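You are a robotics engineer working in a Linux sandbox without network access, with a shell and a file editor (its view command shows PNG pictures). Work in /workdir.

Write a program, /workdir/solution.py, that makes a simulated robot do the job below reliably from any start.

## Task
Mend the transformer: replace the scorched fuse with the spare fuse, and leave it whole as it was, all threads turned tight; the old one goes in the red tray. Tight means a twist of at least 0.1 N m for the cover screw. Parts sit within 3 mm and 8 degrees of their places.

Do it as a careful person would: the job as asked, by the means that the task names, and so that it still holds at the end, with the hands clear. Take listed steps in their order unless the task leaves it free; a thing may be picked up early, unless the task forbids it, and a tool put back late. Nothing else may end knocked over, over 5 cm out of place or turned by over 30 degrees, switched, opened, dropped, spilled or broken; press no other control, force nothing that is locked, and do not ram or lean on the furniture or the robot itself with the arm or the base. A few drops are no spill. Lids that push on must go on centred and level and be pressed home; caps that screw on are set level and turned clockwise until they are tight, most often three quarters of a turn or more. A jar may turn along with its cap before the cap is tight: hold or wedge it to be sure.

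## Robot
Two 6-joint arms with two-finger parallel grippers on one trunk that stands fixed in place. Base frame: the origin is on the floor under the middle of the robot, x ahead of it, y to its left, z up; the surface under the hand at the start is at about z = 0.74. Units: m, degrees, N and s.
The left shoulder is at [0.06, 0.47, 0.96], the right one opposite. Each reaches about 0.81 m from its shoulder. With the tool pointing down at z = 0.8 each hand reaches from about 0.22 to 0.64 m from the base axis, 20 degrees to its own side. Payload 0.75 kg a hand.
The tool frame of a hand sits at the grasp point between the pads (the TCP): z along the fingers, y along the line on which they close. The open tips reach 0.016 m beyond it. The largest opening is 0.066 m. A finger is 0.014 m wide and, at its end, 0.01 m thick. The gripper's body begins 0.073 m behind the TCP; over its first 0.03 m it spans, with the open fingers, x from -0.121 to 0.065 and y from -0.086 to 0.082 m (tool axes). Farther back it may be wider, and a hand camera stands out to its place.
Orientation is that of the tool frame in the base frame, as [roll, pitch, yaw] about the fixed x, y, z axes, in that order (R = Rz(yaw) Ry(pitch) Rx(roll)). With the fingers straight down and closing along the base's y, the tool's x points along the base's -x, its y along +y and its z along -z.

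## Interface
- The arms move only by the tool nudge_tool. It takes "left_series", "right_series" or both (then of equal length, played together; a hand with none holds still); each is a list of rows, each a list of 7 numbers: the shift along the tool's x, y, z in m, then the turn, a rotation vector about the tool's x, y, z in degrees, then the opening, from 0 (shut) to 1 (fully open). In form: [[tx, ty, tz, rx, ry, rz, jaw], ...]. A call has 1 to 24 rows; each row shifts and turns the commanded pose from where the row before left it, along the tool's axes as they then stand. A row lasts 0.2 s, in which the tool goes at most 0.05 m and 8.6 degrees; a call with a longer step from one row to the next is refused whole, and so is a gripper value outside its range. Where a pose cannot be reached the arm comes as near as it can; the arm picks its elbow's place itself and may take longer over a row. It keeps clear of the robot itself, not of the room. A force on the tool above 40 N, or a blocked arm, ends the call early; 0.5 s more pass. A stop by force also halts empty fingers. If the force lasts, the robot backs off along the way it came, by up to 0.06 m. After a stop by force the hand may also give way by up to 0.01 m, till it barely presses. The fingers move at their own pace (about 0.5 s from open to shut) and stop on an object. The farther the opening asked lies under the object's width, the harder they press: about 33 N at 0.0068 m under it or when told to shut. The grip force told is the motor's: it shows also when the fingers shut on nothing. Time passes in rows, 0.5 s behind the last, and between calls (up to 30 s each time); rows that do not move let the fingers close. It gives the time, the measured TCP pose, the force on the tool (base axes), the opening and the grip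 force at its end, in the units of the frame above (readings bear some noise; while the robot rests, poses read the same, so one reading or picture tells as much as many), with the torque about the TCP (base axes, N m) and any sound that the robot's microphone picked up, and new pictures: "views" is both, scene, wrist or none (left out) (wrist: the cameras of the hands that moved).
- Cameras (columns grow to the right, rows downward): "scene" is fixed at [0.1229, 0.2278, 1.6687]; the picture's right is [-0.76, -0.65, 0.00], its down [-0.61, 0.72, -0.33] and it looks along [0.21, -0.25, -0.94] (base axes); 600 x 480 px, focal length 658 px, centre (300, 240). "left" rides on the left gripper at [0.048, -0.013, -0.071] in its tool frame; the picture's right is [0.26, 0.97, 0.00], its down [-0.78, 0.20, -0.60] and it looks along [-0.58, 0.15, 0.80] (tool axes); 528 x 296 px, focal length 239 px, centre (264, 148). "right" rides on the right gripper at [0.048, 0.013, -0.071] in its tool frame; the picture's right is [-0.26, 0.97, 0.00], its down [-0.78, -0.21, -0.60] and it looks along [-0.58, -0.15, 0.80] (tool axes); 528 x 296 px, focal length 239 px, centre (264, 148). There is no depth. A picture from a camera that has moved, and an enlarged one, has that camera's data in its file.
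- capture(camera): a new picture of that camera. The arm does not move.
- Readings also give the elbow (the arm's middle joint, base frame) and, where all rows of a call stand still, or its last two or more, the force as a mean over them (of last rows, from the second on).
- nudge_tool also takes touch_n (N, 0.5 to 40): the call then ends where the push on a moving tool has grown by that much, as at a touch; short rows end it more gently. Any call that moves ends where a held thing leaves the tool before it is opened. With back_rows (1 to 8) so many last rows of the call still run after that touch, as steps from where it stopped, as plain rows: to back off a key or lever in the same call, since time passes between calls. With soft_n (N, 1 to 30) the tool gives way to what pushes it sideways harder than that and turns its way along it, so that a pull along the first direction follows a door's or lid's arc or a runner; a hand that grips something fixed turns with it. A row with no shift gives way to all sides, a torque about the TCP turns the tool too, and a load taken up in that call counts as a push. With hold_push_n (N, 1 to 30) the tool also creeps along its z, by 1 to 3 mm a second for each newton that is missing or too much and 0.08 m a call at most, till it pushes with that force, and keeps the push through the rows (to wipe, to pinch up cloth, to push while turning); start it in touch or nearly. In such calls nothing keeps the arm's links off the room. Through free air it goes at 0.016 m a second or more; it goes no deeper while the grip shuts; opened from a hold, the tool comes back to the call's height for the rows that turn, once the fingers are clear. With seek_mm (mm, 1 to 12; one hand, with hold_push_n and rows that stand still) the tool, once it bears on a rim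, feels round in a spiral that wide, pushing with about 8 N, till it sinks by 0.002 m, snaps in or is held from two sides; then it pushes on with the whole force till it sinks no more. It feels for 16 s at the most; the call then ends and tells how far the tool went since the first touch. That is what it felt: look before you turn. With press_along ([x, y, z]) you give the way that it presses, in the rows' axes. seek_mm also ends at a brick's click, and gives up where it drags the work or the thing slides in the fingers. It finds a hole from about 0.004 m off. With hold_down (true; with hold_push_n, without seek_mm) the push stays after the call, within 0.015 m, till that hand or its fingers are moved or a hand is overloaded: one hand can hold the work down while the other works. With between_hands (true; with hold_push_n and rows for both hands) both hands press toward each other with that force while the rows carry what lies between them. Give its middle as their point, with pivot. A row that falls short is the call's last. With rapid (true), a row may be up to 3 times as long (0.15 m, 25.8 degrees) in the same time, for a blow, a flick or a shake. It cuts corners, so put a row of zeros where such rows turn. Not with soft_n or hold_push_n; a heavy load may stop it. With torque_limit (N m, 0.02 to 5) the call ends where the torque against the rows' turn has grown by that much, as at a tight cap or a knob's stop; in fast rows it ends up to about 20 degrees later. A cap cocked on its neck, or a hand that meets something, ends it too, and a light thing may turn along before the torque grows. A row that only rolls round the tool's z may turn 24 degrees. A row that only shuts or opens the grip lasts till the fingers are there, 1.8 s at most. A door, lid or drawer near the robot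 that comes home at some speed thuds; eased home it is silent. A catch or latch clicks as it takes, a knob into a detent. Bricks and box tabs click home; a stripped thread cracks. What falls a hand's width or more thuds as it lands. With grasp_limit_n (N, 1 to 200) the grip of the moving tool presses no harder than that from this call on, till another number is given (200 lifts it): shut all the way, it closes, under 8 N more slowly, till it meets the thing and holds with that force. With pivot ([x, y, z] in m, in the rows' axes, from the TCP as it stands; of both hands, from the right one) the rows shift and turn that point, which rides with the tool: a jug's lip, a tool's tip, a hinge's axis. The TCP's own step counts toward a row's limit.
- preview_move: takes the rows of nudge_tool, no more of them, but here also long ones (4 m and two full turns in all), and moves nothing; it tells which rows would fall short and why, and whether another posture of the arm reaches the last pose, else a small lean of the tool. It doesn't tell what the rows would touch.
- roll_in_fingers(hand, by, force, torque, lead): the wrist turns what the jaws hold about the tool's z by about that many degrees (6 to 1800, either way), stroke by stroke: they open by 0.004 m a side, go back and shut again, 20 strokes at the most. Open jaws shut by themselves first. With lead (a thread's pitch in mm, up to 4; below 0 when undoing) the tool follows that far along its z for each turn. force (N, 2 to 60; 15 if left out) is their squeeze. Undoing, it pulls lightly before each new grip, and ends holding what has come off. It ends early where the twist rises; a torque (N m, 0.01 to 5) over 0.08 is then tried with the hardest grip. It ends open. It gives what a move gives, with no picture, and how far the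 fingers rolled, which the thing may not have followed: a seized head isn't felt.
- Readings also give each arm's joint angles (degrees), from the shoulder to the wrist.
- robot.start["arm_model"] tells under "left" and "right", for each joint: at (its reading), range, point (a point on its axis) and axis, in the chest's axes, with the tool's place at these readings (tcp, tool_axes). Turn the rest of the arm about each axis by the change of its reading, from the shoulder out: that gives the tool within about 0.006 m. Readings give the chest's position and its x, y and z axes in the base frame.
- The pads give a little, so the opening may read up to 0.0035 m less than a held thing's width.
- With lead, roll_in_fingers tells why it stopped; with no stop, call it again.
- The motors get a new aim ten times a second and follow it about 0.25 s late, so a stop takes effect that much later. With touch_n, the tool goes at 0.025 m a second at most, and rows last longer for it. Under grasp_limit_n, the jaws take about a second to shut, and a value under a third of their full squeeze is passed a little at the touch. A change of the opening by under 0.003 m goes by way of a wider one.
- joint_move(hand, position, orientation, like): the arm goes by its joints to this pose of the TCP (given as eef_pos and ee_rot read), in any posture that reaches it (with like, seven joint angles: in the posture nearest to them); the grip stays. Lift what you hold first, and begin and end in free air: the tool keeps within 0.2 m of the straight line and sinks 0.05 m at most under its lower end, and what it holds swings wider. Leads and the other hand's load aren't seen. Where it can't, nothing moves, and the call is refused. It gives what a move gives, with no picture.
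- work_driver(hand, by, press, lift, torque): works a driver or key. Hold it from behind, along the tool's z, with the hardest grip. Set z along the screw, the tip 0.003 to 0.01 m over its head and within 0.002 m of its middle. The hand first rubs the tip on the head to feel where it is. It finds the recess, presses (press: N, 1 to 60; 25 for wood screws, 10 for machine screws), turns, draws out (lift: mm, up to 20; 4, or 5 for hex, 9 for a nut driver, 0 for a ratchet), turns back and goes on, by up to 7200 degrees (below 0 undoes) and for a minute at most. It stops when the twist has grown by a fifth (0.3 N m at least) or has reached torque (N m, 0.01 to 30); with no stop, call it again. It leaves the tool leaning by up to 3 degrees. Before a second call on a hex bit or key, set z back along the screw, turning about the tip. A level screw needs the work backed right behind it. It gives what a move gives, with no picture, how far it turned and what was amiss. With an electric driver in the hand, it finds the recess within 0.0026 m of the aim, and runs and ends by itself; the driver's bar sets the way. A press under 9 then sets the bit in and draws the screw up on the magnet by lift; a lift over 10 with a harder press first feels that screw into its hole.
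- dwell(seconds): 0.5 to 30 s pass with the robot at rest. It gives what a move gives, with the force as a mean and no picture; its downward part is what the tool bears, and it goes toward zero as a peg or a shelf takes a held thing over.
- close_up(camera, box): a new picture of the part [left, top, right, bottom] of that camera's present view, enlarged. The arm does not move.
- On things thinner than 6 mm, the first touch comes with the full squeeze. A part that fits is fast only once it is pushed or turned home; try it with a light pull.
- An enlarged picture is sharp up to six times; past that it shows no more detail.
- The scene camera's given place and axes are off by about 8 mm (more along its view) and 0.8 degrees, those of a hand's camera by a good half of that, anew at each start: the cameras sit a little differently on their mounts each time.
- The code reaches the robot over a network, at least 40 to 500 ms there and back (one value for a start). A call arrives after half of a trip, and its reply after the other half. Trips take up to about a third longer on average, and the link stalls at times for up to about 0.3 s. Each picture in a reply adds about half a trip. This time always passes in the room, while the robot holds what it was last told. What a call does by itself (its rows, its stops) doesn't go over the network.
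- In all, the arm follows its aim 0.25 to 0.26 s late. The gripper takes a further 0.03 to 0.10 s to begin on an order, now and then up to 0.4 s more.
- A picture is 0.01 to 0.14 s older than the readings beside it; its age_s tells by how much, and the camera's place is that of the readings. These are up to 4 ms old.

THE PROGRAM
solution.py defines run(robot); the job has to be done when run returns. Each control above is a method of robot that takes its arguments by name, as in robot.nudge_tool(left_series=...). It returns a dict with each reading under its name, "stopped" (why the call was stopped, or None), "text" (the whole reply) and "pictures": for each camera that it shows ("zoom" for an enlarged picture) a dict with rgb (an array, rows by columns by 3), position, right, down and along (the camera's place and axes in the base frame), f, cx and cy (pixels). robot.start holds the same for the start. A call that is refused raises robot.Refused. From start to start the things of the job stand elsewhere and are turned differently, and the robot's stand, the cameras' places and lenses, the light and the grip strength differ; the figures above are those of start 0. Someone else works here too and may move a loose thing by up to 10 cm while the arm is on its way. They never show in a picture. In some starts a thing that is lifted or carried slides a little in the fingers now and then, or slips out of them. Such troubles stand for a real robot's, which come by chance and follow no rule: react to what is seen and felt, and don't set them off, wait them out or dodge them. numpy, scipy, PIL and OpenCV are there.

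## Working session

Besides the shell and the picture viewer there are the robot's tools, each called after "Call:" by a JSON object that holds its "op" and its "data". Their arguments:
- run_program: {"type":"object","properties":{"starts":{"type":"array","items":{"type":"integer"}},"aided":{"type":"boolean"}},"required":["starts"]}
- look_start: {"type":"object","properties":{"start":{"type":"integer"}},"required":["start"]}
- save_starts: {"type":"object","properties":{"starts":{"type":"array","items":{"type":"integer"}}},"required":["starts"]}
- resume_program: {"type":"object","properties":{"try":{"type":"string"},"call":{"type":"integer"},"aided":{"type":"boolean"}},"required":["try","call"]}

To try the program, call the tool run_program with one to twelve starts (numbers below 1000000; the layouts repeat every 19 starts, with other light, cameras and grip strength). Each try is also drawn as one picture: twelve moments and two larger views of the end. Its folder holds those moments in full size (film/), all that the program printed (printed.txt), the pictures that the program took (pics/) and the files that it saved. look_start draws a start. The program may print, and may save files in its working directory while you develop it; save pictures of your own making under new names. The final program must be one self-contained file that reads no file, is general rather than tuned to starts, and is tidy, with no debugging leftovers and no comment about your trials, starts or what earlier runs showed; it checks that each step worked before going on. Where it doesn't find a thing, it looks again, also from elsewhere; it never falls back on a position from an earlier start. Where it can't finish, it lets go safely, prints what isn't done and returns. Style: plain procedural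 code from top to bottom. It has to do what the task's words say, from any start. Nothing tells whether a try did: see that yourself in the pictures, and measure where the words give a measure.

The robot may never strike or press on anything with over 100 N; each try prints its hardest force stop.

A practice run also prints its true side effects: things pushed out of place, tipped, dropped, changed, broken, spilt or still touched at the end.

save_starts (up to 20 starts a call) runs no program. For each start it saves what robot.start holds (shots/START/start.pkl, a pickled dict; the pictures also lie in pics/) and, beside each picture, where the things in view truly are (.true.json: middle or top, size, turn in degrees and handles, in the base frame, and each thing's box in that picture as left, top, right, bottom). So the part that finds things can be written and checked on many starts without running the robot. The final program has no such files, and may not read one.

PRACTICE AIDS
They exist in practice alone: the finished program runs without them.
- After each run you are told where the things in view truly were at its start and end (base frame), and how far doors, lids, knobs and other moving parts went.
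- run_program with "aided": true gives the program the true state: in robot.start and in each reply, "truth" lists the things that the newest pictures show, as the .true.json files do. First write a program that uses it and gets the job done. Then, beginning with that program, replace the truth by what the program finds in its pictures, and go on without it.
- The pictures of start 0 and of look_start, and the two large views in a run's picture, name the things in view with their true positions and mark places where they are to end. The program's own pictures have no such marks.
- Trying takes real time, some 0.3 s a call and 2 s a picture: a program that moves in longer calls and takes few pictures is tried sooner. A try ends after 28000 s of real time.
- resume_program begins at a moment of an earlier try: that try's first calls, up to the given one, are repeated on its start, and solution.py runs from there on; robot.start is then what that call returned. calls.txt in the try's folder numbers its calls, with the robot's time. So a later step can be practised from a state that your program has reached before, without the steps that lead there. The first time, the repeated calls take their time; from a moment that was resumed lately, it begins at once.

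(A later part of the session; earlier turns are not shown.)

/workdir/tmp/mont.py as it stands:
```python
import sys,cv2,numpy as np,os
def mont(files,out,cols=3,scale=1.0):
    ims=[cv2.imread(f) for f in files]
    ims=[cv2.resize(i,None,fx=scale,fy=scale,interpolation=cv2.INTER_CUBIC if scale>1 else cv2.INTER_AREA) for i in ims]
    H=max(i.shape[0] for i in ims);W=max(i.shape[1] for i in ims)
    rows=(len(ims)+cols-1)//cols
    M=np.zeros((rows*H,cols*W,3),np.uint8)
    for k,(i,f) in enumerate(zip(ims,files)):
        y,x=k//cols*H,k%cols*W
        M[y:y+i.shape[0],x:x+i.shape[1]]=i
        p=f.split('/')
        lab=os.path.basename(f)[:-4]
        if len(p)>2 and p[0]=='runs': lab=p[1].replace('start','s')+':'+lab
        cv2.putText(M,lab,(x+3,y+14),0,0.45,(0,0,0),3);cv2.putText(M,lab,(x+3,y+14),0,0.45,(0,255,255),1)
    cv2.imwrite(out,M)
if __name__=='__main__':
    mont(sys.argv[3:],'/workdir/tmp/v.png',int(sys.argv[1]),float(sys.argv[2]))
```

View /workdir/tmp/v.png

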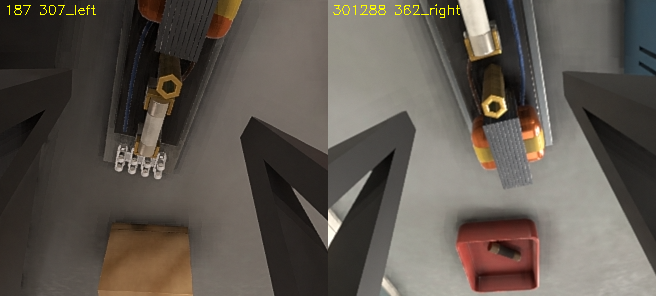

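```bash
cd /workdir && cat src/70_screw.py
```

```text
# ---------------------------------------------------------------- the cover screw

PITCH, THREAD = 1 * MM, 6 * MM  # the lead of a turn, and how far the screw goes into its post
TIGHT = 0.1  # N m


def over_screw(hand, roll, height=0.0):
    """The fingertips at this height above the cover, round the screw, with the wrist at this angle."""
    point = S["place"]["cover"][:3, 3]
    return level(point[:2], point[2] + TIPS + height, 180 + bearing(hand, point) - roll) @ DOWN


def stroke_range(hand):
    """The wrist angles between which the gripper swings clear of the screwdriver."""
    rolls = np.arange(-160, 161, 10)
    space = np.array([min(0.045, room(arm_points(hand, over_screw(hand, r)), ["cover", "base"])) for r in rolls])
    options = [(space[i:i + n + 1].min() + 1e-3 * n - 2e-5 * abs(rolls[i] + 5 * n), rolls[i], rolls[i + n])
               for n in (24, 21, 15, 12) for i in range(len(rolls) - n)]
    say("stroke range", max(options))  #D
    return max(options)[1:]


def spin(degrees, opening, step=22, start=STILL):
    n = int(np.ceil(abs(degrees) / step))
    return [(start @ turn(z=degrees * k / n), opening) for k in range(1, n + 1)]


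def sight_screw(hand):
    """Place the cover's middle by the screw's head, and note the angle of its cross.
    Returns how far the head has moved since the last look, both against the cover and against the table."""
    place = S["place"]["cover"][:2, 3]
    cover = pinpoint(hand, "cover", COVER, 0.006, heave=0.01 * MM)
    view, X, offset = find_head(hand, cover, S["rise"], S["rise"] > 4 * MM)
    remember("cover", cover @ shift(*offset))
    before, S["offset"], S["cross"] = S.get("offset", offset), offset, cross_angle(view, X)
    say("sight", offset * 1e3, S["cross"], tr("screw"))  #D
    return min(norm(offset - before), norm(S["place"]["cover"][:2, 3] - place))


def come_to_screw(hand, roll):
    """Bring the hand over the screw and set the open fingertips on the cover, since touch tells its height best."""
    travel(hand, over_screw(hand, roll, 0.045), OPEN)
    pinpoint(hand, "cover", COVER, 0.012, square_up=True, heave=1 * MM)
    move(hand, over_screw(hand, roll, 0.02), AJAR)
    sight_screw(hand)
    move(hand, over_screw(hand, roll, 5 * MM), step=0.01)
    play(hand, [(STILL, AJAR)] * 9, hold_push_n=2)
    error = tool(hand)[2, 3] - over_screw(hand, roll)[2, 3]
    say("feel", error * 1e3, st(hand))  #D
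    remember("cover", shift(z=np.clip(error, -5 * MM, 5 * MM)) @ S["place"]["cover"])
    play(hand, [(shift(z=-0.014), AJAR), (shift(z=-0.028), AJAR)])
    S["slack"][hand][1] = -SLACK[1] / 2
    sight_screw(hand)


def grip_head(hand, roll):
    """Lower the fingertips round the head to just above the cover and shut them; False if they miss."""
    goal = over_screw(hand, roll, 1 * MM + max(0.0, S["rise"] - 2 * MM) / 3)
    settle(hand, shift(z=9 * MM) @ goal, 2 * MM, 2)
    for k in range(4):
        creep(hand, goal, take_up=1.0 if k == 0 else 0.5)
        miss = -gap(tool(hand), goal)
        say("land", off(goal, tool(hand))[:3], st(hand))  #D
        if norm(miss[:2]) < (1.2 if S["rise"] > 5 * MM else 2) * MM and (miss[2] < 0.5 * MM or push(hand) > 9):
            break
    if norm(miss[:2]) > 4 * MM or miss[2] > 2.5 * MM:
        return False
    play(hand, [(STILL, 0.3), (STILL, 0.2), (STILL, SHUT)])
    return 7.5 * MM < width(hand) < 13 * MM


def wrench(hand, roll, degrees, step=22, **options):
    """Turn the screw once by the wrist (clockwise above 0), let go and wind back. Returns how far the
    fingers turned with the head between them, and whether the twist stopped them."""
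    gripped = grip_head(hand, roll)
    before, stopped, turned = heading(tool(hand)), None, 0.0
    if gripped:
        stopped = play(hand, [(STILL, SHUT)] * 2 + spin(degrees, SHUT, step), hold_push_n=5, **options)
        turned = degrees / 2 + wrap(before - heading(tool(hand)) - degrees / 2)
    held = gripped and width(hand) > 7.5 * MM
    say("stroke", gripped, turned, st(hand), tr("screw", "base"))  #D
    eased, lifted = shift(z=-0.5 * MM * max(0.0, push(hand))), shift(z=-0.028)
    release = [(eased, S["jaw"][hand]), (eased, AJAR), (eased, AJAR), (lifted, AJAR)]
    if play(hand, release + spin(-turned, AJAR, start=lifted)):
        set_jaws(hand, AJAR)
        travel(hand, over_screw(hand, roll, 0.028))
    S["slack"][hand][1] = -SLACK[1] / 2
    return turned * held, held and "torque" in (stopped or "")


def stroke(hand, roll, degrees, step=22, **options):
    """One turn of the wrist and a look at what it did. Returns how far the fingers turned,
    how far the screw's cross stayed behind them, and whether the twist stopped them."""
    cross, rise = S["cross"], S["rise"]
    turned, felt = wrench(hand, roll, degrees, step, **options)
    S["tipped"] = sight_screw(hand) > 3 * MM and rise > 4 * MM
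    lag = abs(wrap(4 * (cross - S["cross"] - turned))) / 4
    if lag < 20:
        S["rise"] = np.clip(rise - turned / 360 * PITCH, 0, THREAD)
    say("lag", lag, "rise", S["rise"] * 1e3, "TIPPED" * bool(S["tipped"]))  #D
    return abs(turned), lag, felt


def draw_out_transformer(hand):
    """If the transformer stands too near the trunk for the hand, draw it a little away by its screw."""
    for _ in range(2):
        X = S["place"]["cover"]
        grips = [(X @ COVER_GRIP, OPEN)] + [(X @ turn(z=flip) @ SEAT @ fuse_grip(), AJAR) for flip in (0, 180)]
        distance = shortfall(hand, "base", grips, ["cover", "base"])
        if distance < 5 * MM:
            return
        roll = np.clip(wrist_roll(hand, shift(*X[:3, 3]) @ DOWN), -135, 135)
        come_to_screw(hand, roll)
        if grip_head(hand, roll):
            remember("cover", drag(hand, "base", distance, 2) @ S["place"]["cover"])
        set_jaws(hand, AJAR)
        inspect_screw(hand, S["rise"])


def loosen_screw(hand):
    """Undo the screw until it is out of its thread; it stays standing in the cover's hole."""
    approach(hand, "cover", best_grip(hand, "cover", COVER_GRIP, ["base"]))
    height, _ = inspect_screw(hand, S["rise"])
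    S.setdefault("facing", heading(S["place"]["cover"]))
    if abs(height - S["rise"]) > 3.5 * MM:
        S["rise"] = np.clip(height, 0, THREAD - 1 * MM)
    draw_out_transformer(hand)
    low, high = stroke_range(hand)
    come_to_screw(hand, high)
    left = max(THREAD - S["rise"], 2 * MM) / PITCH * 360 + 400
    for _ in range(5000 // (high - low)):
        turned, lag, _ = stroke(hand, high, low - high)
        left -= turned * (lag < 20)
        if left < 0 or S["tipped"]:
            height, offset = inspect_screw(hand, THREAD)
            if norm(offset) > 3 * MM if S["tipped"] else height > THREAD - 1.5 * MM:
                S["rise"] = THREAD
                return
            come_to_screw(hand, high)
    S["rise"] = min(S["rise"], THREAD - 1 * MM)
    raise Failed("the cover screw does not come loose")


def tighten_screw(hand):
    """Run the screw in until at least the twist asked for is felt, it turns no more and its head is down."""
    approach(hand, "cover", best_grip(hand, "cover", COVER_GRIP, ["base"]))
    if S["rise"] > 4 * MM and screw_astray(hand, S["rise"]):
        S["rise"] = THREAD
        close_transformer(hand)
    low, high = stroke_range(hand)
    come_to_screw(hand, low)
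    running, felt, twist_limit = True, False, 0.13
    for _ in range(32):
        if running and S["rise"] > 1.2 * MM:
            turned, lag, _ = stroke(hand, low, high - low)
            running = S["rise"] > 3 * MM or (turned > 0 and lag < 20)
        elif not felt:
            turned, lag, felt = stroke(hand, low, 130, step=5.5, torque_limit=twist_limit)
            if lag > 20:
                twist_limit = max(TIGHT, twist_limit - 0.015)
        else:
            turned, lag, _ = stroke(hand, low, 45, step=4)
            if turned > 40 and lag > 30:
                break
            felt = turned < 40 or lag > 8
        if S["tipped"]:
            raise Failed("the cover screw seems to have tipped over")
    else:
        raise Failed("the cover screw does not get tight")
    S["rise"] = np.clip(inspect_screw(hand, 0.0)[0], 0, THREAD)
    if S["rise"] > 3.5 * MM:
        raise Failed("the cover screw sticks before it is down")
```

```bash
cd /workdir && cat src/90_run.py; ls runs/071_start20417/pics | grep png | tr '\n' ' '; wc -l runs/071_start20417/calls.txt
```

```text
# ---------------------------------------------------------------- the job

def begin(robot):
    start = robot.start
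    S.clear()
    S.update(robot=robot, now=start, model=start["arm_model"], sounds=[], place={}, mount={}, load={}, ground={})
    S.update(rise=0.0, misses=0, snapped=False, trunk=np.array([0.15, 0.814]), drawn={}, strewn=[])
    S["lens"] = {hand: {key: start["pictures"][hand][key] for key in ("f", "cx", "cy")} for hand in HANDS}
    S["jaw"] = {hand: OPEN for hand in HANDS}
    for key in ("slack", "zero", "skew"):
        S[key] = {hand: np.zeros(6) for hand in HANDS}
    S["where"] = {"cover": "base", "scorched": "clips", "spare": "rest"}
    S["home"], S["origin"] = dict(S["where"]), {}
    S["at work"], S["screw in doubt"] = set(HANDS), False


def working_hand():
    """Of the hands that reach the transformer with ease, the one nearer to the spare."""
    reach = {hand: stretch(hand, S["place"]["cover"] @ DOWN) for hand in HANDS}
    able = [hand for hand in HANDS if reach[hand] < 0.535] or [min(HANDS, key=reach.get)]
    return min(able, key=lambda hand: stretch(hand, S["place"]["spare"] @ DOWN))


def find_things(_):
    for hand in HANDS:
        if stretch(hand, tool(hand)) > 0.59:
            fold_arm(hand)
        move(hand, within_reach(hand, raised(tool(hand), 1.05)))
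    survey(["cover", "tray", "rest", "stand"])
    S["hand"] = working_hand()
    say("hand", S["hand"])  #D


def note_loss(hand):
    """A thing has slipped out of the fingers: back to where it was taken from, or onto what lay under it."""
    name, held = S["load"].pop(hand)
    X = tool(hand) @ held
    if name == "cover":
        S["where"][name], S["screw in doubt"] = "fallen", True
    elif norm(X[:2, 3] - S["place"][name][:2, 3]) < 0.015:
        S["where"][name] = S["origin"][name]
        return
    else:
        S["where"][name] = "table"
    S["place"][name] = level(X[:2, 3], THINGS[name]["z"], heading(X))


def regroup():
    """After a mishap: put down what is still held and lift the hands clear."""
    for hand in sorted(S["at work"]):
        if hand in S["load"] and not gripping(hand):
            note_loss(hand)
        if hand not in S["load"]:
            set_jaws(hand, max(S["jaw"][hand], AJAR))
        rise_by(hand, 0.045)
        if hand in S["load"] and S["load"][hand][0] == "cover":
            park_cover(hand)
        elif hand in S["load"]:
            lay_fuse(hand, relay_place(hand, hand, 0, S["load"][hand][0])[1])


def attempt(step):
    """Try a step a few times; True once it has passed its checks."""
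    for count in range(6):
        try:
            if count:
                regroup()
            step(S.get("hand"))
            return True
        except (Failed, S["robot"].Refused) as trouble:
            print(f"{step.__name__}: {trouble}")
            say("TROUBLE", step.__name__, trouble, tr("cover", "base", "screw", "spare", "scorched", "tray"))  #D
    return False


def let_go():
    """Lower whatever is still held until it bears, and open the fingers."""
    for hand in list(S["load"]):
        move(hand, shift(z=TABLE + TIPS - tool(hand)[2, 3]) @ tool(hand), step=0.005, touch_n=15)
        set_jaws(hand, OPEN)
        del S["load"][hand]
        rise_by(hand, 0.06)


def withdraw():
    for action in (regroup, let_go, clear_hands):
        try:
            action()
        except (Failed, S["robot"].Refused) as trouble:
            print(f"{action.__name__}: {trouble}")


STEPS = [(find_things, "find the things"),
         (open_transformer, "undo the screw and take the cover off"),
         (bin_old_fuse, "put the scorched fuse in the tray"),
         (fit_spare, "fit the spare fuse"),
         (close_transformer, "put the cover back"),
         (tighten_screw, "tighten the cover screw"),
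         (turn_back, "leave the transformer facing as it did")]


def run(robot):
    begin(robot)
    for i, (step, _) in enumerate(STEPS):
        mark(step.__name__)  #D
        if not attempt(step):
            print("Not done: " + "; ".join(words for _, words in STEPS[i:]))
            break
    withdraw()
000_left.png 000_right.png 000_scene.png 006_scene.png 008_left.png 011_left.png 015_right.png 018_right.png 023_right.png 025_right.png 026_zoom.png 029_right.png 031_right.png 032_zoom.png 037_right.png 038_zoom.png 047_right.png 048_zoom.png 056_right.png 057_zoom.png 065_right.png 066_zoom.png 076_right.png 077_zoom.png 087_right.png 088_zoom.png 096_right.png 097_zoom.png 104_right.png 105_zoom.png 114_right.png 115_zoom.png 125_right.png 126_zoom.png 133_right.png 134_zoom.png 145_right.png 146_zoom.png 154_right.png 155_zoom.png 163_right.png 164_zoom.png 166_right.png 167_zoom.png 170_right.png 172_right.png 176_right.png 178_right.png 180_right.png 183_right.png 189_right.png 191_right.png 193_right.png 194_zoom.png 196_right.png 198_right.png 200_right.png 204_right.png 206_right.png 208_right.png 211_right.png 214_right.png 221_right.png 224_right.png 225_zoom.png 227_right.png 229_right.png 231_right.png 234_right.png 236_right.png 238_right.png 241_right.png 244_right.png 251_right.png 254_right.png 255_zoom.png 257_right.png 259_right.png 262_right.png 265_right.png 267_right.png 269_right.png 272_right.png 275_right.png 282_right.png 284_right.png 285_zoom.png 287_right.png 289_right.png 293_right.png 297_right.png 299_right.png 301_right.png 305_right.png 309_right.png 312_right.png 315_right.png 317_right.png 319_right.png 320_right.png 322_right.png 327_right.png 329_zoom.png 337_right.png 343_right.png 346_right.png 348_right.png 350_right.png 352_right.png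 354_zoom.png 356_zoom.png 359_zoom.png 367_right.png 370_right.png 371_right.png 373_right.png 375_right.png 379_right.png 381_right.png 382_right.png 384_right.png 386_right.png 389_right.png 392_right.png 394_zoom.png 397_zoom.png 399_zoom.png 400_right.png 403_right.png 405_right.png 419_right.png 421_right.png 422_right.png 423_zoom.png 425_right.png 427_right.png 428_zoom.png 430_right.png 431_zoom.png 433_zoom.png 435_zoom.png 437_zoom.png 439_zoom.png 442_zoom.png 444_zoom.png 446_zoom.png 448_zoom.png 450_zoom.png 452_zoom.png 454_zoom.png 457_zoom.png 459_zoom.png 461_zoom.png 463_zoom.png 465_zoom.png 467_zoom.png 469_zoom.png 473_zoom.png 487_right.png 489_right.png 490_zoom.png 492_right.png 493_zoom.png 495_zoom.png 497_zoom.png 499_zoom.png 501_zoom.png 503_zoom.png 505_zoom.png 507_zoom.png 516_right.png 522_right.png 524_right.png 525_zoom.png 527_right.png 528_zoom.png 530_right.png 531_zoom.png 533_right.png 537_right.png 542_right.png 550_right.png 553_right.png 554_zoom.png 559_right.png 566_right.png 569_scene.png 571_left.png 573_left.png 576_right.png 578_right.png 581_right.png 583_right.png 587_right.png 589_right.png 590_zoom.png 592_right.png 593_zoom.png 595_zoom.png 597_zoom.png 599_zoom.png 602_zoom.png 604_zoom.png 606_zoom.png 608_zoom.png 610_zoom.png 612_zoom.png 614_zoom.png 616_zoom.png 618_zoom.png 620_zoom.png 622_zoom.png 625_zoom.png 628_zoom.png 635_right.png 642_right.png 644_right.png 645_zoom.png 647_right.png 648_zoom.png 650_right.png 651_zoom.png 653_right.png 657_right.png 660_right.png 669_right.png 676_right.png 678_scene.png 680_left.png 682_left.png 685_right.png 687_right.png 690_right.png 692_right.png 694_right.png 698_right.png 700_scene.png 702_left.png 704_left.png 707_right.png 709_right.png 712_right.png 714_right.png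 716_right.png 666 runs/071_start20417/calls.txt
```

View /workdir/runs/071_start20417/film.png

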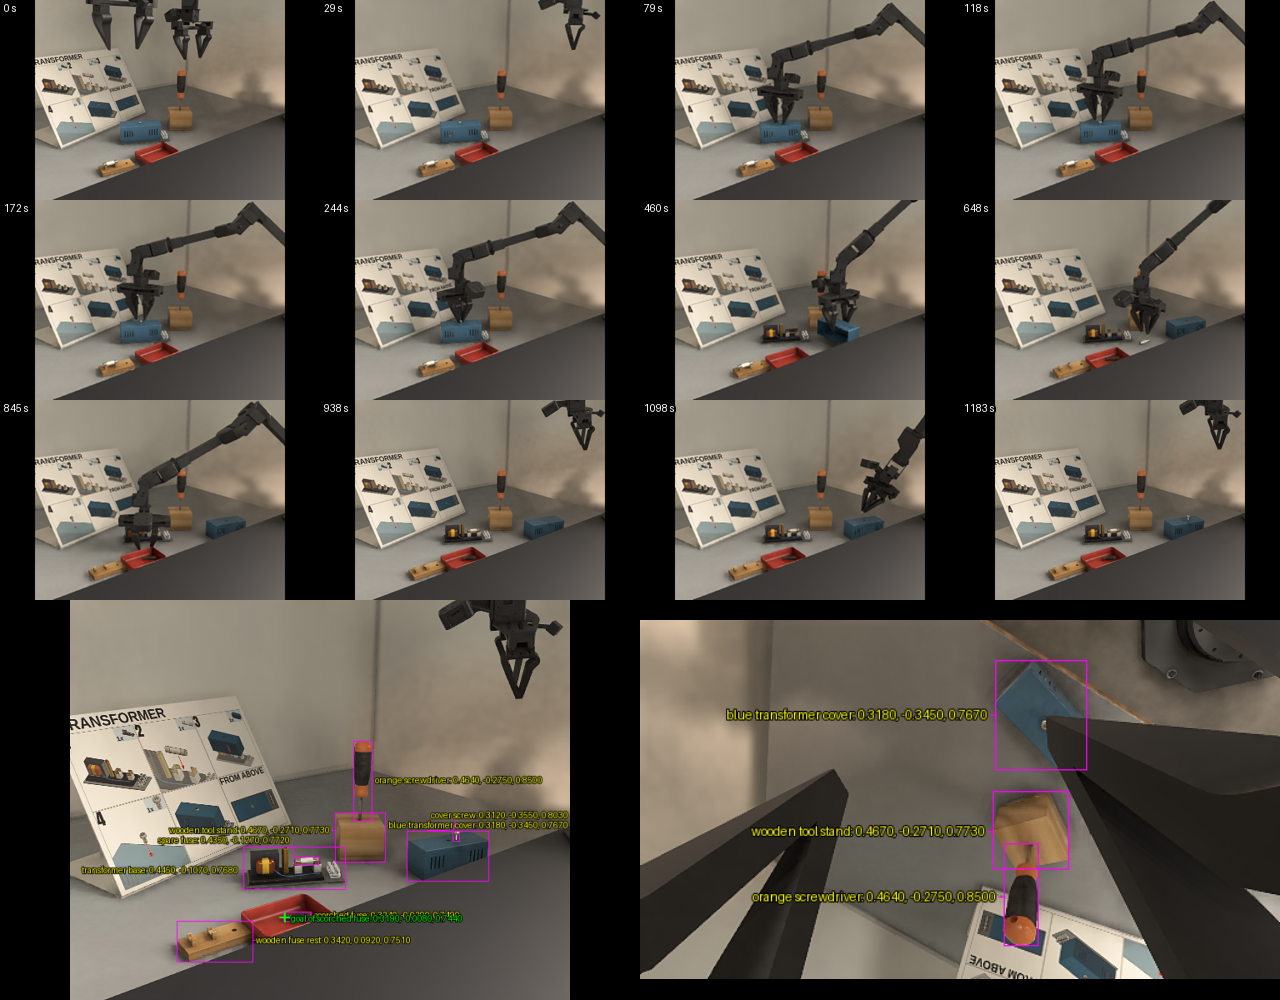

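```bash
cd /workdir && cat src/77_stray.py
```

```text
# ---------------------------------------------------------------- a screw that has fallen out of the cover

# Its pose is a level frame on the surface under its head, with x away from the shaft.
LYING, SLANT = 76, 38  # degrees: its axis from the vertical when on its side, and the hand's lean to take it so
RESTING = {LYING: 5.8 * MM, 0: 14 * MM, 180: 2 * MM}  # the height of the head's middle for each tilt it may rest at


def on_cover(point):
    return point[2] > S["place"]["cover"][2, 3] - 0.028


def bare(view, point):
    """Where the view shows the surface of the point: the cover's top, or the table with nothing on it."""
    mask = np.zeros_like(view["hidden"])
    if on_cover(point):
        fill_hull(mask, project(view, at(S["place"]["cover"], corners(-62, 62, -24, 24, 0, 8) * MM)))
        return (mask > 0) & (view["hidden"] == 0)
    for name, X in S["place"].items():
        for x0, x1, half, top in BOXES[name]:
            fill_hull(mask, project(view, at(level(X[:2, 3], TABLE, heading(X)), corners(x0, x1, -half, half, 0, top))))
    return (mask | view["hidden"]) == 0


def without_hole(view):
    """The view with the cover's dark hole painted over."""
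    near = shape_mask(view, S["place"]["cover"], [dict(points=prism(6.5, 0, 0) * MM)]) > 0
    light = view["traits"][..., 1]
    if not near.any():
        return view
    dark = near & (light < 0.6 * np.percentile(light[near], 70))
    hole = cv2.dilate(dark.astype(np.uint8), np.ones((7, 7), np.uint8))
    picture = dict(view, rgb=cv2.inpaint(np.ascontiguousarray(view["rgb"], np.uint8), hole, 3, cv2.INPAINT_TELEA))
    return dict(make_view(picture, view["camera"]), hidden=view["hidden"], tool=view["tool"])


def match_screw(view, detail, centre, floor, scale):
    """Try the screw's outline round a pixel, in every way that it may rest: sharp edges, smooth ground outside
    and fine detail all over the inside. scale: pixels to a millimetre. Returns the score, the tilt and the pose."""
    grid = np.arange(-4.4, 4.5, 0.4) * scale
    offsets, best = np.array([(u, v) for u in grid for v in grid]), (-9.0,)
    for tilt, yaw in [(0, 0), (180, 0)] + [(LYING, yaw) for yaw in range(0, 360, 10)]:
        model, middle = placed(SCREW, turn(y=tilt)), at(turn(y=tilt), [0, 0, -4 * MM])
        for z in floor + RESTING[tilt] + np.array([-0.03, 0, 0.03]) * view["f"] / scale * MM:
            X = shift(*ground(view, centre, z + middle[2])) @ turn(z=yaw) @ shift(*-middle)
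            points, normals, _ = contours(view, X, model, scale, everywhere=True)
            uv, near, far = project(view, at(X, points)) + offsets[:, None], max(1, 0.35 * scale), 1.8 * scale
            edge = contrast(*(sample(view["traits"], uv + d * normals) for d in (-near, near)), np.zeros(2))
            inside, outside = (sample(detail, uv + d * normals) for d in (-far, far))
            score = (np.minimum(edge / 0.12, 1) + 0.15 * inside - 1.2 * outside).mean(1)
            if score.max() > best[0]:
                head = ground(view, project(view, X[:3, 3]) + offsets[score.argmax()], z)
                best = (score.max(), tilt, level(head, z, yaw), model)
    score, tilt, X, model = best
    core = cv2.erode(shape_mask(view, X, model), np.ones((int(2 * scale) + 1,) * 2, np.uint8)) > 0
    return score * (core.any() and np.percentile(detail[core], 25) > 0.3), tilt, X @ shift(z=-RESTING[tilt])


def spot_screw(view, point, radius):
    """The best match for the screw among the patches of fine detail near a point of its surface."""
    view = without_hole(view) if on_cover(point) else view
    scale = view["f"] / at(inv(view["camera"]), point)[2] * MM

    def blur(image, mm):
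        return cv2.GaussianBlur(image, (0, 0), max(0.7, mm * scale))

    light = np.log(blur(view["rgb"].astype(np.float32).mean(2), 0.18) + 25)
    detail = blur(np.minimum(abs(light - blur(light, 0.6)) / 0.05, 1) * ~colour_mask(view, "red"), 0.4)
    pixel = np.dstack(np.indices(detail.shape)[::-1])
    patch = blur(detail, 3.5) - 1.3 * blur(detail, 9)
    patch *= bare(view, point) & (norm(pixel - project(view, point), axis=2) < radius / MM * scale)
    matches = [(0.0, 0, None)]
    while patch.max() > 0.08 and len(matches) < 4:
        centre = pixel.reshape(-1, 2)[patch.argmax()]
        patch *= norm(pixel - centre, axis=2) > 12 * scale
        matches.append(match_screw(view, detail, centre, point[2], scale))
    best = max(matches, key=lambda match: match[0])  #D
    say("spot", best[0], best[1], best[2] if best[2] is None else (best[2][:3, 3] * 1e3, round(heading(best[2]))), tr("screw"))  #D
    if best[2] is not None: note(model=placed(SCREW, shift(z=RESTING[best[1]]) @ turn(y=best[1])), X=best[2], point=point, radius=radius, place=dict(S["place"]))  #D
    return max(matches, key=lambda match: match[0])


def screw_grip(pitch=0):
    """The fingertips across the head, just above the surface."""
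    return shift(z=RESTING[LYING]) @ DOWN @ turn(y=-pitch) @ shift(-3.5 * MM, 0, -(10.7 + 0.07 * abs(pitch)) * MM)


def ease_at_screw(hand, T):
    return ease_leaning(hand, T, ["cover"] * int(on_cover(T[:3, 3])))


def eye_screw(hand, point):
    """A close look at the screw near a point of its surface."""
    if on_cover(point):
        point = np.r_[point[:2], pinpoint(hand, "cover", COVER, 0.03, square_up=True)[2, 3]]
    return spot_screw(close_view(hand, point, 0.06), point, 0.025)


def find_screw(hand):
    """Look over the cover's top, then over the table round the cover and the base. Returns the tilt and the pose."""
    cover, base = (S["place"][name][:3, 3] for name in ("cover", "base"))
    far = free_spots(hand)[2] + 0.02
    grid = np.array([(x, y, cover[2] - 55 * MM) for x in np.arange(0.23, far + 0.06, 0.06)
                     for y in np.arange(-0.6, 0.6, 0.08)])
    away = np.minimum(norm((grid - cover)[:, :2], axis=1), norm((grid - base)[:, :2], axis=1))
    for point in [cover, *grid[np.argsort(away)[:(away < 0.2).sum()]]]:
        pose = past_trunk(viewpoint(hand, np.minimum(point, [far, 1, 1])), point)
        if ease(hand, pose) > -0.02:
            travel(hand, pose, OPEN)
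            if on_cover(point):
                point = pinpoint(hand, "cover", COVER, 0.03)[:3, 3]
            score, _, X = spot_screw(close_view(hand, point, 0.11), point, 0.07)
            if score > 0.35:
                pose = max((shift(*X[:3, 3] + [0, 0, 0.065]) @ turn(z=yaw) @ screw_grip() for yaw in range(0, 360, 30)),
                           key=lambda T: ease_at_screw(hand, T))
                if ease_at_screw(hand, pose) > 0:
                    travel(hand, pose, OPEN)
                    score, tilt, X = eye_screw(hand, X[:3, 3])
                    if score > 0.35:
                        return tilt, X
    S["strewn"].append(cover[:2])  # it may be under the cover
    take_cover(hand)
    park_cover(hand)
    raise Failed("cannot find the cover screw")


def shut_on_screw(hand, least):
    play(hand, [(STILL, 0.3), (STILL, 0.2), (STILL, SHUT)])
    say("shut", st(hand))  #D
    rise_by(hand, 0.03)
    if not least < width(hand) < 17 * MM:
        raise Failed("the fingers missed the cover screw")


def bring_screw_to_cover(hand, tilt, X):
    """Bring the screw just above the cover, facing the way in which the hand can best take it at a slant.
    One that stands is tipped over on the way."""
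    lean_before, lean_after = (0, 0) if tilt == LYING else (-15, SLANT + 4)
    yaws = (0, 180) if tilt == LYING else range(0, 360, 30)
    yaw = max(yaws, key=lambda a: min(0.012, ease_at_screw(hand, X @ turn(z=a) @ screw_grip(lean_before))) - 1e-5 * a)
    grip = turn(z=yaw) @ screw_grip(lean_before)
    say("relay screw", tilt, yaw, ease_at_screw(hand, X @ grip))  #D
    if ease_at_screw(hand, X @ grip) < -0.012:
        raise Failed("the cover screw is out of reach")
    travel(hand, shift(z=0.04) @ X @ grip, AJAR, ignore=["cover"] * int(on_cover(X[:3, 3])))
    for height in (0.02, 0.004):
        score, _, Y = eye_screw(hand, X[:3, 3])
        X = level(Y[:2, 3], Y[2, 3], heading(X)) if score > 0.3 else X
        settle(hand, shift(z=height) @ X @ grip, 2 * MM)
    bear_down(hand, 5)
    play(hand, [(inv(tool(hand)) @ shift(z=2 * MM) @ tool(hand), AJAR)])
    shut_on_screw(hand, 2 * MM)
    grip = turn(z=yaw * (tilt == LYING)) @ screw_grip(lean_after)
    cover = S["place"]["cover"]
    spot = max((shift(x) @ turn(z=a) for x in (-0.025, 0.025) for a in range(0, 360, 15)), key=lambda P: min(
        ease_at_screw(hand, cover @ P @ grip) + 0.02, ease_at_screw(hand, cover @ P @ screw_grip(SLANT))))
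    travel(hand, shift(z=0.04) @ cover @ spot @ grip)
    settle(hand, shift(z=0.012) @ pinpoint(hand, "cover", COVER, 0.04) @ spot @ grip, 2 * MM)


def take_screw(hand, X):
    """Pick the screw off the cover with the hand leaning back over its head; returns its pose in the tool's frame."""
    spot, grip = inv(S["place"]["cover"]) @ X, screw_grip(SLANT)
    spot[2, 3] = 0.0
    travel(hand, shift(z=0.035) @ X @ grip, AJAR)
    for height in (0.016, 0.005, 0.0):
        X = pinpoint(hand, "cover", COVER, 0.04 if height > 0.01 else 0.005, square_up=True) @ spot
        settle(hand, shift(z=height) @ X @ grip)
        say("slant", height, off(X @ grip, tool(hand)), st(hand))  #D
    close_view(hand, X[:3, 3], 0.04); note(model=placed(SCREW, shift(z=RESTING[LYING]) @ turn(y=LYING)), X=X)  #D
    head = at(inv(tool(hand)) @ X, [0, 0, RESTING[LYING]])
    shut_on_screw(hand, 7.5 * MM)
    return shift(head[0], 0, head[2]) @ turn(y=SLANT - LYING) @ DOWN


def put_screw_in(hand, held):
    """Lean the hand the other way, so that the screw stands upright, and feel its tip into the cover's hole."""
    def aim(height):
        return S["place"]["cover"] @ shift(z=RESTING[0] + height) @ turn(z=yaw) @ inv(held)

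    def tip():
        return at(inv(S["place"]["cover"]) @ tool(hand) @ held, [0, 0, -RESTING[0]])

    yaw = max(range(0, 360, 15),
              key=lambda a: ease_at_screw(hand, S["place"]["cover"] @ turn(z=a) @ shift(z=0.006) @ inv(held)))
    say("insert", yaw, ease_at_screw(hand, aim(0)), wrist_roll(hand, aim(0)))  #D
    travel(hand, aim(0.03))
    pinpoint(hand, "cover", COVER, 0.04, square_up=True)
    for feel in ({}, dict(seek_mm=4), dict(seek_mm=4)):
        settle(hand, aim(6 * MM))
        cover = pinpoint(hand, "cover", COVER, 0.005, square_up=True)
        offset = find_head(hand, cover, tip()[2] + 12 * MM, True)[2] - tip()[:2]
        held[:3, 3] += tool(hand)[:3, :3].T @ cover[:3, :2] @ offset
        sink(hand, aim(2 * MM), 0.6 * MM)
        say("over hole", offset * 1e3, tip() * 1e3, st(hand), tr("screw", "cover"))  #D
        bear_down(hand, 8, **feel)
        say([l[:200] for l in S["now"]["text"].split("\n") if "touch" in l or "felt" in l])  #D
        pinpoint(hand, "cover", COVER, 0.015)
        say("sought", tip() * 1e3, st(hand), tr("screw", "cover"))  #D
        if tip()[2] < -2 * MM:
            return


def set_screw_down(hand):
    if S["jaw"][hand] == SHUT and width(hand) > 2 * MM:
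        bear_down(hand, 15)
    play(hand, [(STILL, max(S["jaw"][hand], opening)) for opening in (0.2, NARROW, AJAR)])
    rise_by(hand, 0.04)


def restore_screw(hand):
    """See to it that the screw hangs in the parked cover."""
    for _ in range(6):
        approach(hand, "cover", cover_grip(hand))
        if not screw_astray(hand, 0.0):
            return
        tilt, X = find_screw(hand)
        try:
            if tilt == LYING and on_cover(X[:3, 3]) and ease_at_screw(hand, X @ screw_grip(SLANT)) > 0.003:
                put_screw_in(hand, take_screw(hand, X))
            else:
                bring_screw_to_cover(hand, tilt, X)
        finally:
            set_screw_down(hand)
    raise Failed("the cover screw does not go back in its hole")
```

```bash
cd /workdir && cat dev/mont.py | head -30; python3 dev/mont.py 071_start20417 4 0.6 489 492 516 522 524 527 530 533 537 542 550 553 554 559 566 576 578 581 583 587 589 592 635 642 644 647 650 653 657 660 669 676
```

```text
import sys,glob,cv2,numpy as np
run,cols,scale=sys.argv[1],int(sys.argv[2]),float(sys.argv[3])
d=glob.glob(f'/workdir/runs/{run}*/')[0]
ims=[]
for n in sys.argv[4:]:
    for f in sorted(glob.glob(f'{d}pics/{int(n):03d}_*.png')):
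        im=cv2.imread(f); im=cv2.resize(im,(int(528*scale),int(296*scale)),interpolation=cv2.INTER_AREA)
        cv2.putText(im,f.split('/')[-1][:-4],(4,14),0,0.45,(0,255,255),1); ims.append(im)
while len(ims)%cols: ims.append(ims[0]*0)
cv2.imwrite('/workdir/tmp/v.png',np.vstack([np.hstack(ims[i:i+cols]) for i in range(0,len(ims),cols)]))
```

View /workdir/tmp/v.png

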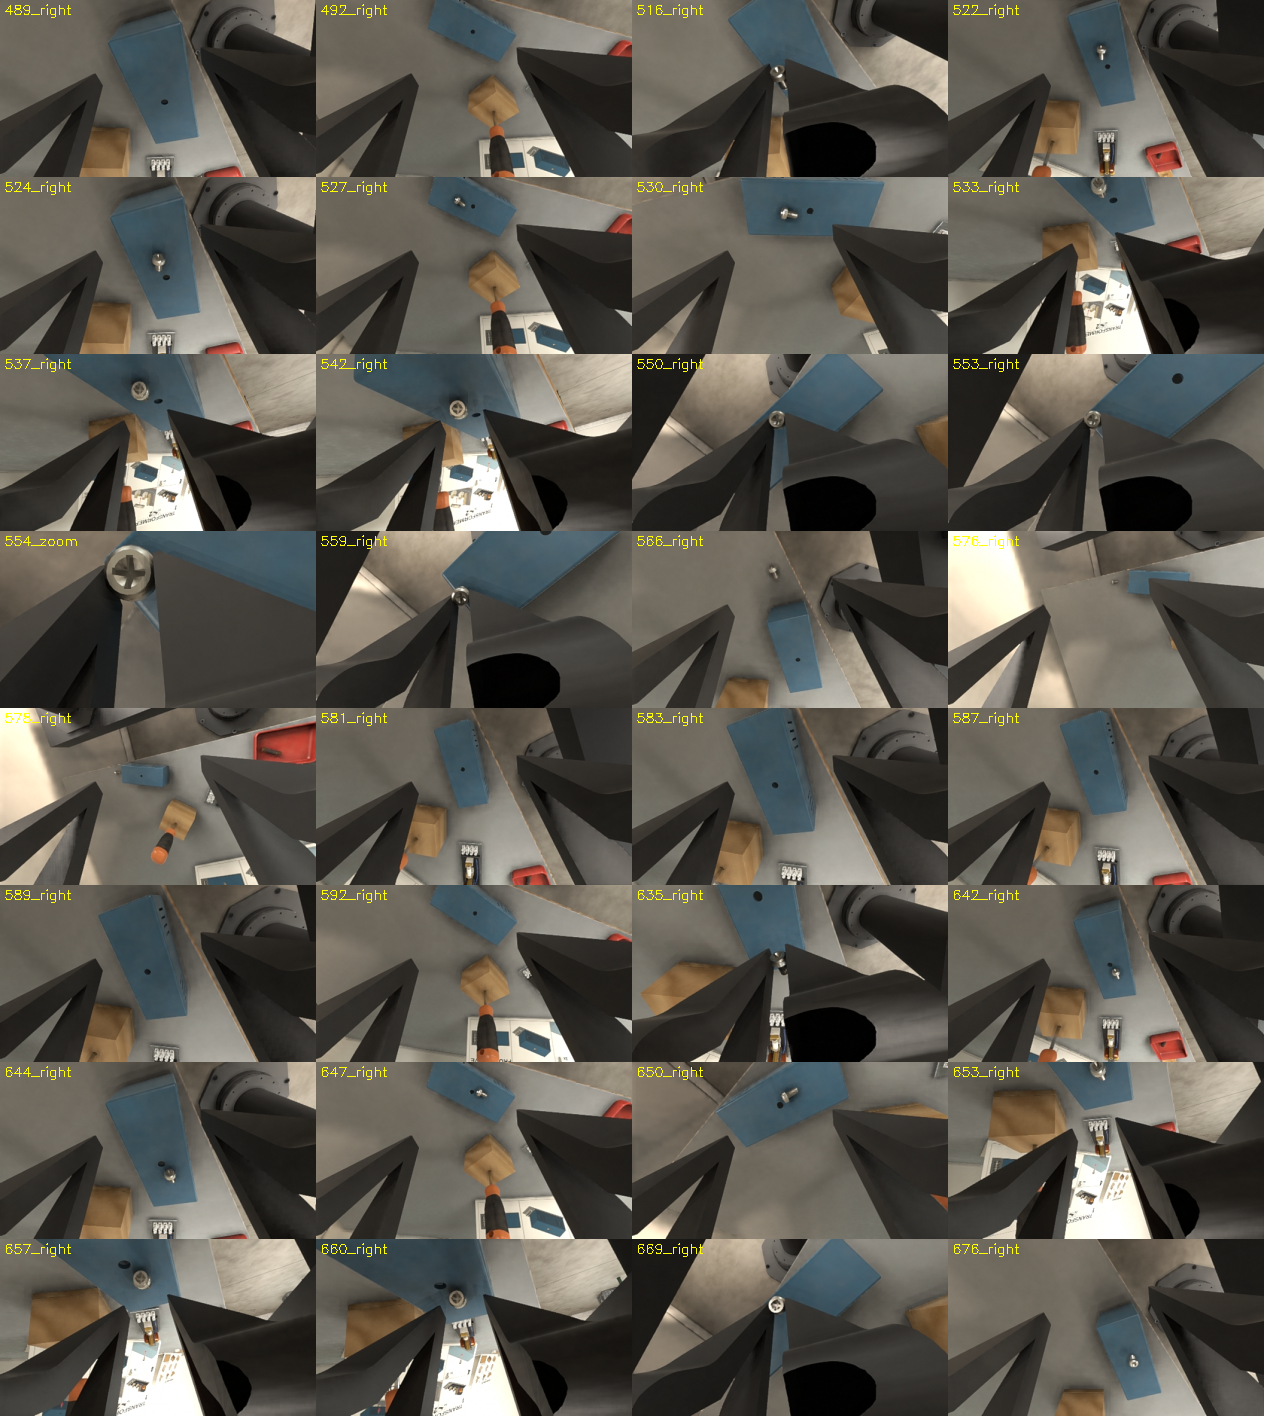

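```bash
cd /workdir && cat src/65_look.py
```

```text
# ---------------------------------------------------------------- keeping track of the things

def scene_view():
    picture = S["robot"].capture(camera="scene")["pictures"]["scene"]
    axes = Rotation.from_matrix(np.c_[picture["right"], picture["down"], picture["along"]]).as_matrix()
    return make_view(picture, frame(axes, picture["position"]))


def remember(name, X):
    """Note a thing's place; the base goes with a seated cover, and the spare with its rest.
    If the base turns out to face the other way, so does the cover that came off it."""
    if name == "base" and abs(wrap(heading(X) - heading(S["place"]["base"]))) > 90:
        S["place"]["cover"] = S["place"]["cover"] @ turn(z=180)
    S["place"][name] = X
    if name == "cover" and S["where"]["cover"] == "base":
        S["place"]["base"] = X
    if name == "rest" and S["where"]["spare"] == "rest":
        S["place"]["spare"] = X
    return X


def recognise(name, views):
    """Note where the views show the thing; False if they do not."""
    seen = [sighting for view in views for sighting in sightings(view, name)]
    if name in FUSES:
        seen = [(score, X) for score, X in seen if room(X[None, :3, 3], [*FUSES, "rest"]) > 0]
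    score, X = max(seen, key=lambda s: s[0], default=(0.0, None))
    say("recognise", name, sorted((round(s[0], 2) for s in seen), reverse=True)[:6], X if X is None else X[:3, 3])  #D
    if score < 0.5:
        return False
    note(model=THINGS[name]["model"], X=X)  #D
    middle = np.mean([Y[:3, 3] for s, Y in seen if s > 0.7 * score and norm(Y[:2, 3] - X[:2, 3]) < 0.06], 0)
    yaw, period = heading(X), THINGS[name]["period"]
    if name in S["place"]:
        yaw += period * round((heading(S["place"][name]) - yaw) / period)
    remember(name, level(middle[:2], middle[2], yaw))
    return True


OVERVIEWS = ((0.3, 1.08, 22, (0.32, 0.12)), (0.36, 1.02, 30, (0.42, 0.2)))


def overview(x, z, pitch, ys):
    """Views of the whole table from the fixed camera and from every free hand."""
    clear_hands()
    views = [scene_view()]
    for hand in [hand for hand in HANDS if hand not in S["load"]]:
        shots = []
        for y in ys:
            pose = shift(x, y if hand == "left" else -y, z) @ turn(y=pitch) @ turn(z=180) @ DOWN
            travel(hand, within_reach(hand, pose), OPEN)
            shots.append((S["robot"].capture(camera=hand)["pictures"][hand], tool(hand)))
        if hand not in S["mount"]:
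            pictures = [S["robot"].start["pictures"][hand]] + [picture for picture, _ in shots]
            mount, share = max((calibrate(some, hand, width(hand)) for some in (pictures, pictures[1:2], pictures[2:])),
                               key=lambda f: round(f[1], 1))
            say("mount", hand, share, off(nominal_mount(hand), mount))  #D
            if share < 0.7:
                raise Failed(f"the {hand} camera does not show the fingertips clearly")
            S["mount"][hand] = mount
        views += [make_view(picture, T @ S["mount"][hand], T, width(hand)) for picture, T in shots]
        stand_by(hand)
    return views


def survey(names):
    """Look the table over until all these things are found."""
    for sweep in OVERVIEWS:
        views = overview(*sweep)
        names = [name for name in names if not recognise(name, views)]
        if not names:
            return
    raise Failed("cannot find the " + " or the ".join(names))


def approach(hand, name, grip):
    """Bring the open hand over the thing, following it if it has been moved."""
    for height, back in ((0.1, 0.04), (0.14, 0.07), (0.08, 0.01), (0.12, 0.09)):
        before = S["place"][name]
        pose = past_trunk(shift(z=height) @ before @ grip @ shift(x=back), before[:3, 3])
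        travel(hand, within_reach(hand, pose), OPEN)
        if not recognise(name, [hand_view(hand)]):
            survey([name])
        elif norm(S["place"][name][:2, 3] - before[:2, 3]) < 0.05:
            return
    raise Failed(f"cannot get a good look at the {name}")


def pinpoint(hand, name, model, radius, view=None, square_up=False, heave=4 * MM):
    """Fix the pose of a thing from close by. With square_up it also serves as a level for the wrist."""
    X, share = locate(view or hand_view(hand), model, S["place"][name], radius, 3.0 if square_up else 0.5, heave)
    if share < (0.47 if radius > 0.006 else 0.3):
        raise Failed(f"the {name} is not where it was")
    return remember(name, straighten(hand, X) if square_up else level(X[:2, 3], X[2, 3], heading(X)))


def look_at_tray(hand):
    """Find the tray from close by, following it if it has been moved; returns the view."""
    for _ in range(4):
        before = S["place"]["tray"][:3, 3]
        travel(hand, viewpoint(hand, before), ignore=FUSES)
        view = hand_view(hand)
        if not recognise("tray", [view]):
            survey(["tray"])
        elif norm(S["place"]["tray"][:2, 3] - before[:2]) < 0.05:
            return view
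    raise Failed("cannot get a good look at the tray")


def tray_filled(view):
    """Whether a patch of the tray's floor as large as a good part of a fuse is not red."""
    floor = np.array([[x, y, -19] for x in range(-48, 49, 2) for y in range(-33, 34, 2)]) * MM
    uv = project(view, at(S["place"]["tray"], floor))
    colour = sample(view["colour"], uv[in_sight(view, uv)])
    redness = colour[:, 0] / colour[:, 1].clip(0.02)
    say("tray filled", 4 * (redness < 0.62 * np.median(redness)).sum(), tr("scorched", "tray"))  #D
    return 4 * (redness < 0.62 * np.median(redness)).sum() > 50


def head_edges(view, X, model):
    points, normals = silhouette(view, inv(view["camera"]) @ X, model[0], 3.0)
    seen = in_sight(view, project(view, at(X, points)))
    return points[seen], normals[seen], np.tile([1, 0], (seen.sum(), 1))


def find_head(hand, cover, rise, loose):
    """An enlarged view of the screw's head, its pose there, and how far it lies from the cover's middle
    if taken to stand this high. A loose screw, out of its thread, may lean."""
    view = close_view(hand, at(cover, [0, 0, rise]), 0.036)
    grid = np.arange(-9, 10, 3) * MM
    spread = [3 * MM, 3 * MM, 4 * MM, *[12 if loose else 0.1] * 2, 0.1]
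    fits = [fit([view], HEAD, cover @ shift(x, y, rise), spread, (5, 3, 2, 2), head_edges)
            for x in grid for y in grid if np.hypot(x, y) < 10 * MM]
    X, share = max(fits, key=lambda f: f[1])
    note(model=HEAD, X=X, guess=cover @ shift(z=rise), loose=loose, share=share)  #D
    if share < 0.4:
        raise ScrewUnseen("the cover screw is not to be seen")
    head = ground(view, project(view, at(X, [0, 0, 3 * MM])), cover[2, 3] + rise + 3 * MM)
    return view, X, at(inv(cover), head)[:2]


def cross_angle(view, X):
    """The angle of the cross in the screw's head against the cover, from 0 to 90 degrees."""
    angles = np.radians(np.arange(0, 360, 3))
    star = np.array([[[r * np.cos(a), r * np.sin(a), 4 * MM] for a in angles] for r in np.arange(1.2, 2.9, 0.4) * MM])
    best = (-9.0, 0)
    for x in np.linspace(-0.6, 0.6, 5) * MM:
        for y in np.linspace(-0.6, 0.6, 5) * MM:
            light = np.log(sample(view["traits"], project(view, at(X, star + [x, y, 0])))[..., 1] + 0.05).mean(0)
            depth = np.minimum(np.roll(light, 11), np.roll(light, -11)) - light
            arms = sum(np.roll(depth, k) for k in (-2, -1, 0, 1, 2)).reshape(4, 30).mean(0)
            best = max(best, (arms.max(), 3 * arms.argmax()))
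    return best[1]


def inspect_screw(hand, rise):
    """Look at the screw from along the cover. Returns how high its head stands if it is upright,
    and how far it leans out if it stands as high as expected."""
    grip = best_grip(hand, "cover", COVER_GRIP, ["base"])
    travel(hand, within_reach(hand, S["place"]["cover"] @ shift(z=0.045) @ grip @ shift(x=0.045), 0.588), OPEN)
    cover = pinpoint(hand, "cover", COVER, 0.012, square_up=True)
    view, _, offset = find_head(hand, cover, rise + 0.8 * MM, rise > 4 * MM)
    ray = np.r_[offset, rise + 3.8 * MM] - at(inv(cover), view["camera"][:3, 3])
    height = rise - ray[2] * (offset @ ray[:2]) / (ray[:2] @ ray[:2])
    say("inspect", height * 1e3, offset * 1e3, tr("screw", "cover"))  #D
    return height, offset


def screw_astray(hand, rise):
    """Whether the loose screw has tipped over or left its hole."""
    try:
        return norm(inspect_screw(hand, rise)[1]) > 3 * MM
    except ScrewUnseen:
        return True
```

```bash
cd /workdir && python3 dev/mont.py 071_start20417 4 0.6 676 678 680 682 685 687 690 692 694 698 700 702 704 707 709 712 714 716; tail -n 130 runs/071_start20417/calls.txt | cut -c1-110 | awk 'NR%1==0' | head -5
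```

```text
537 964.3 s capture
538 966.2 s nudge_tool
539 966.3 s capture
540 966.7 s close_up
541 970.0 s nudge_tool
```

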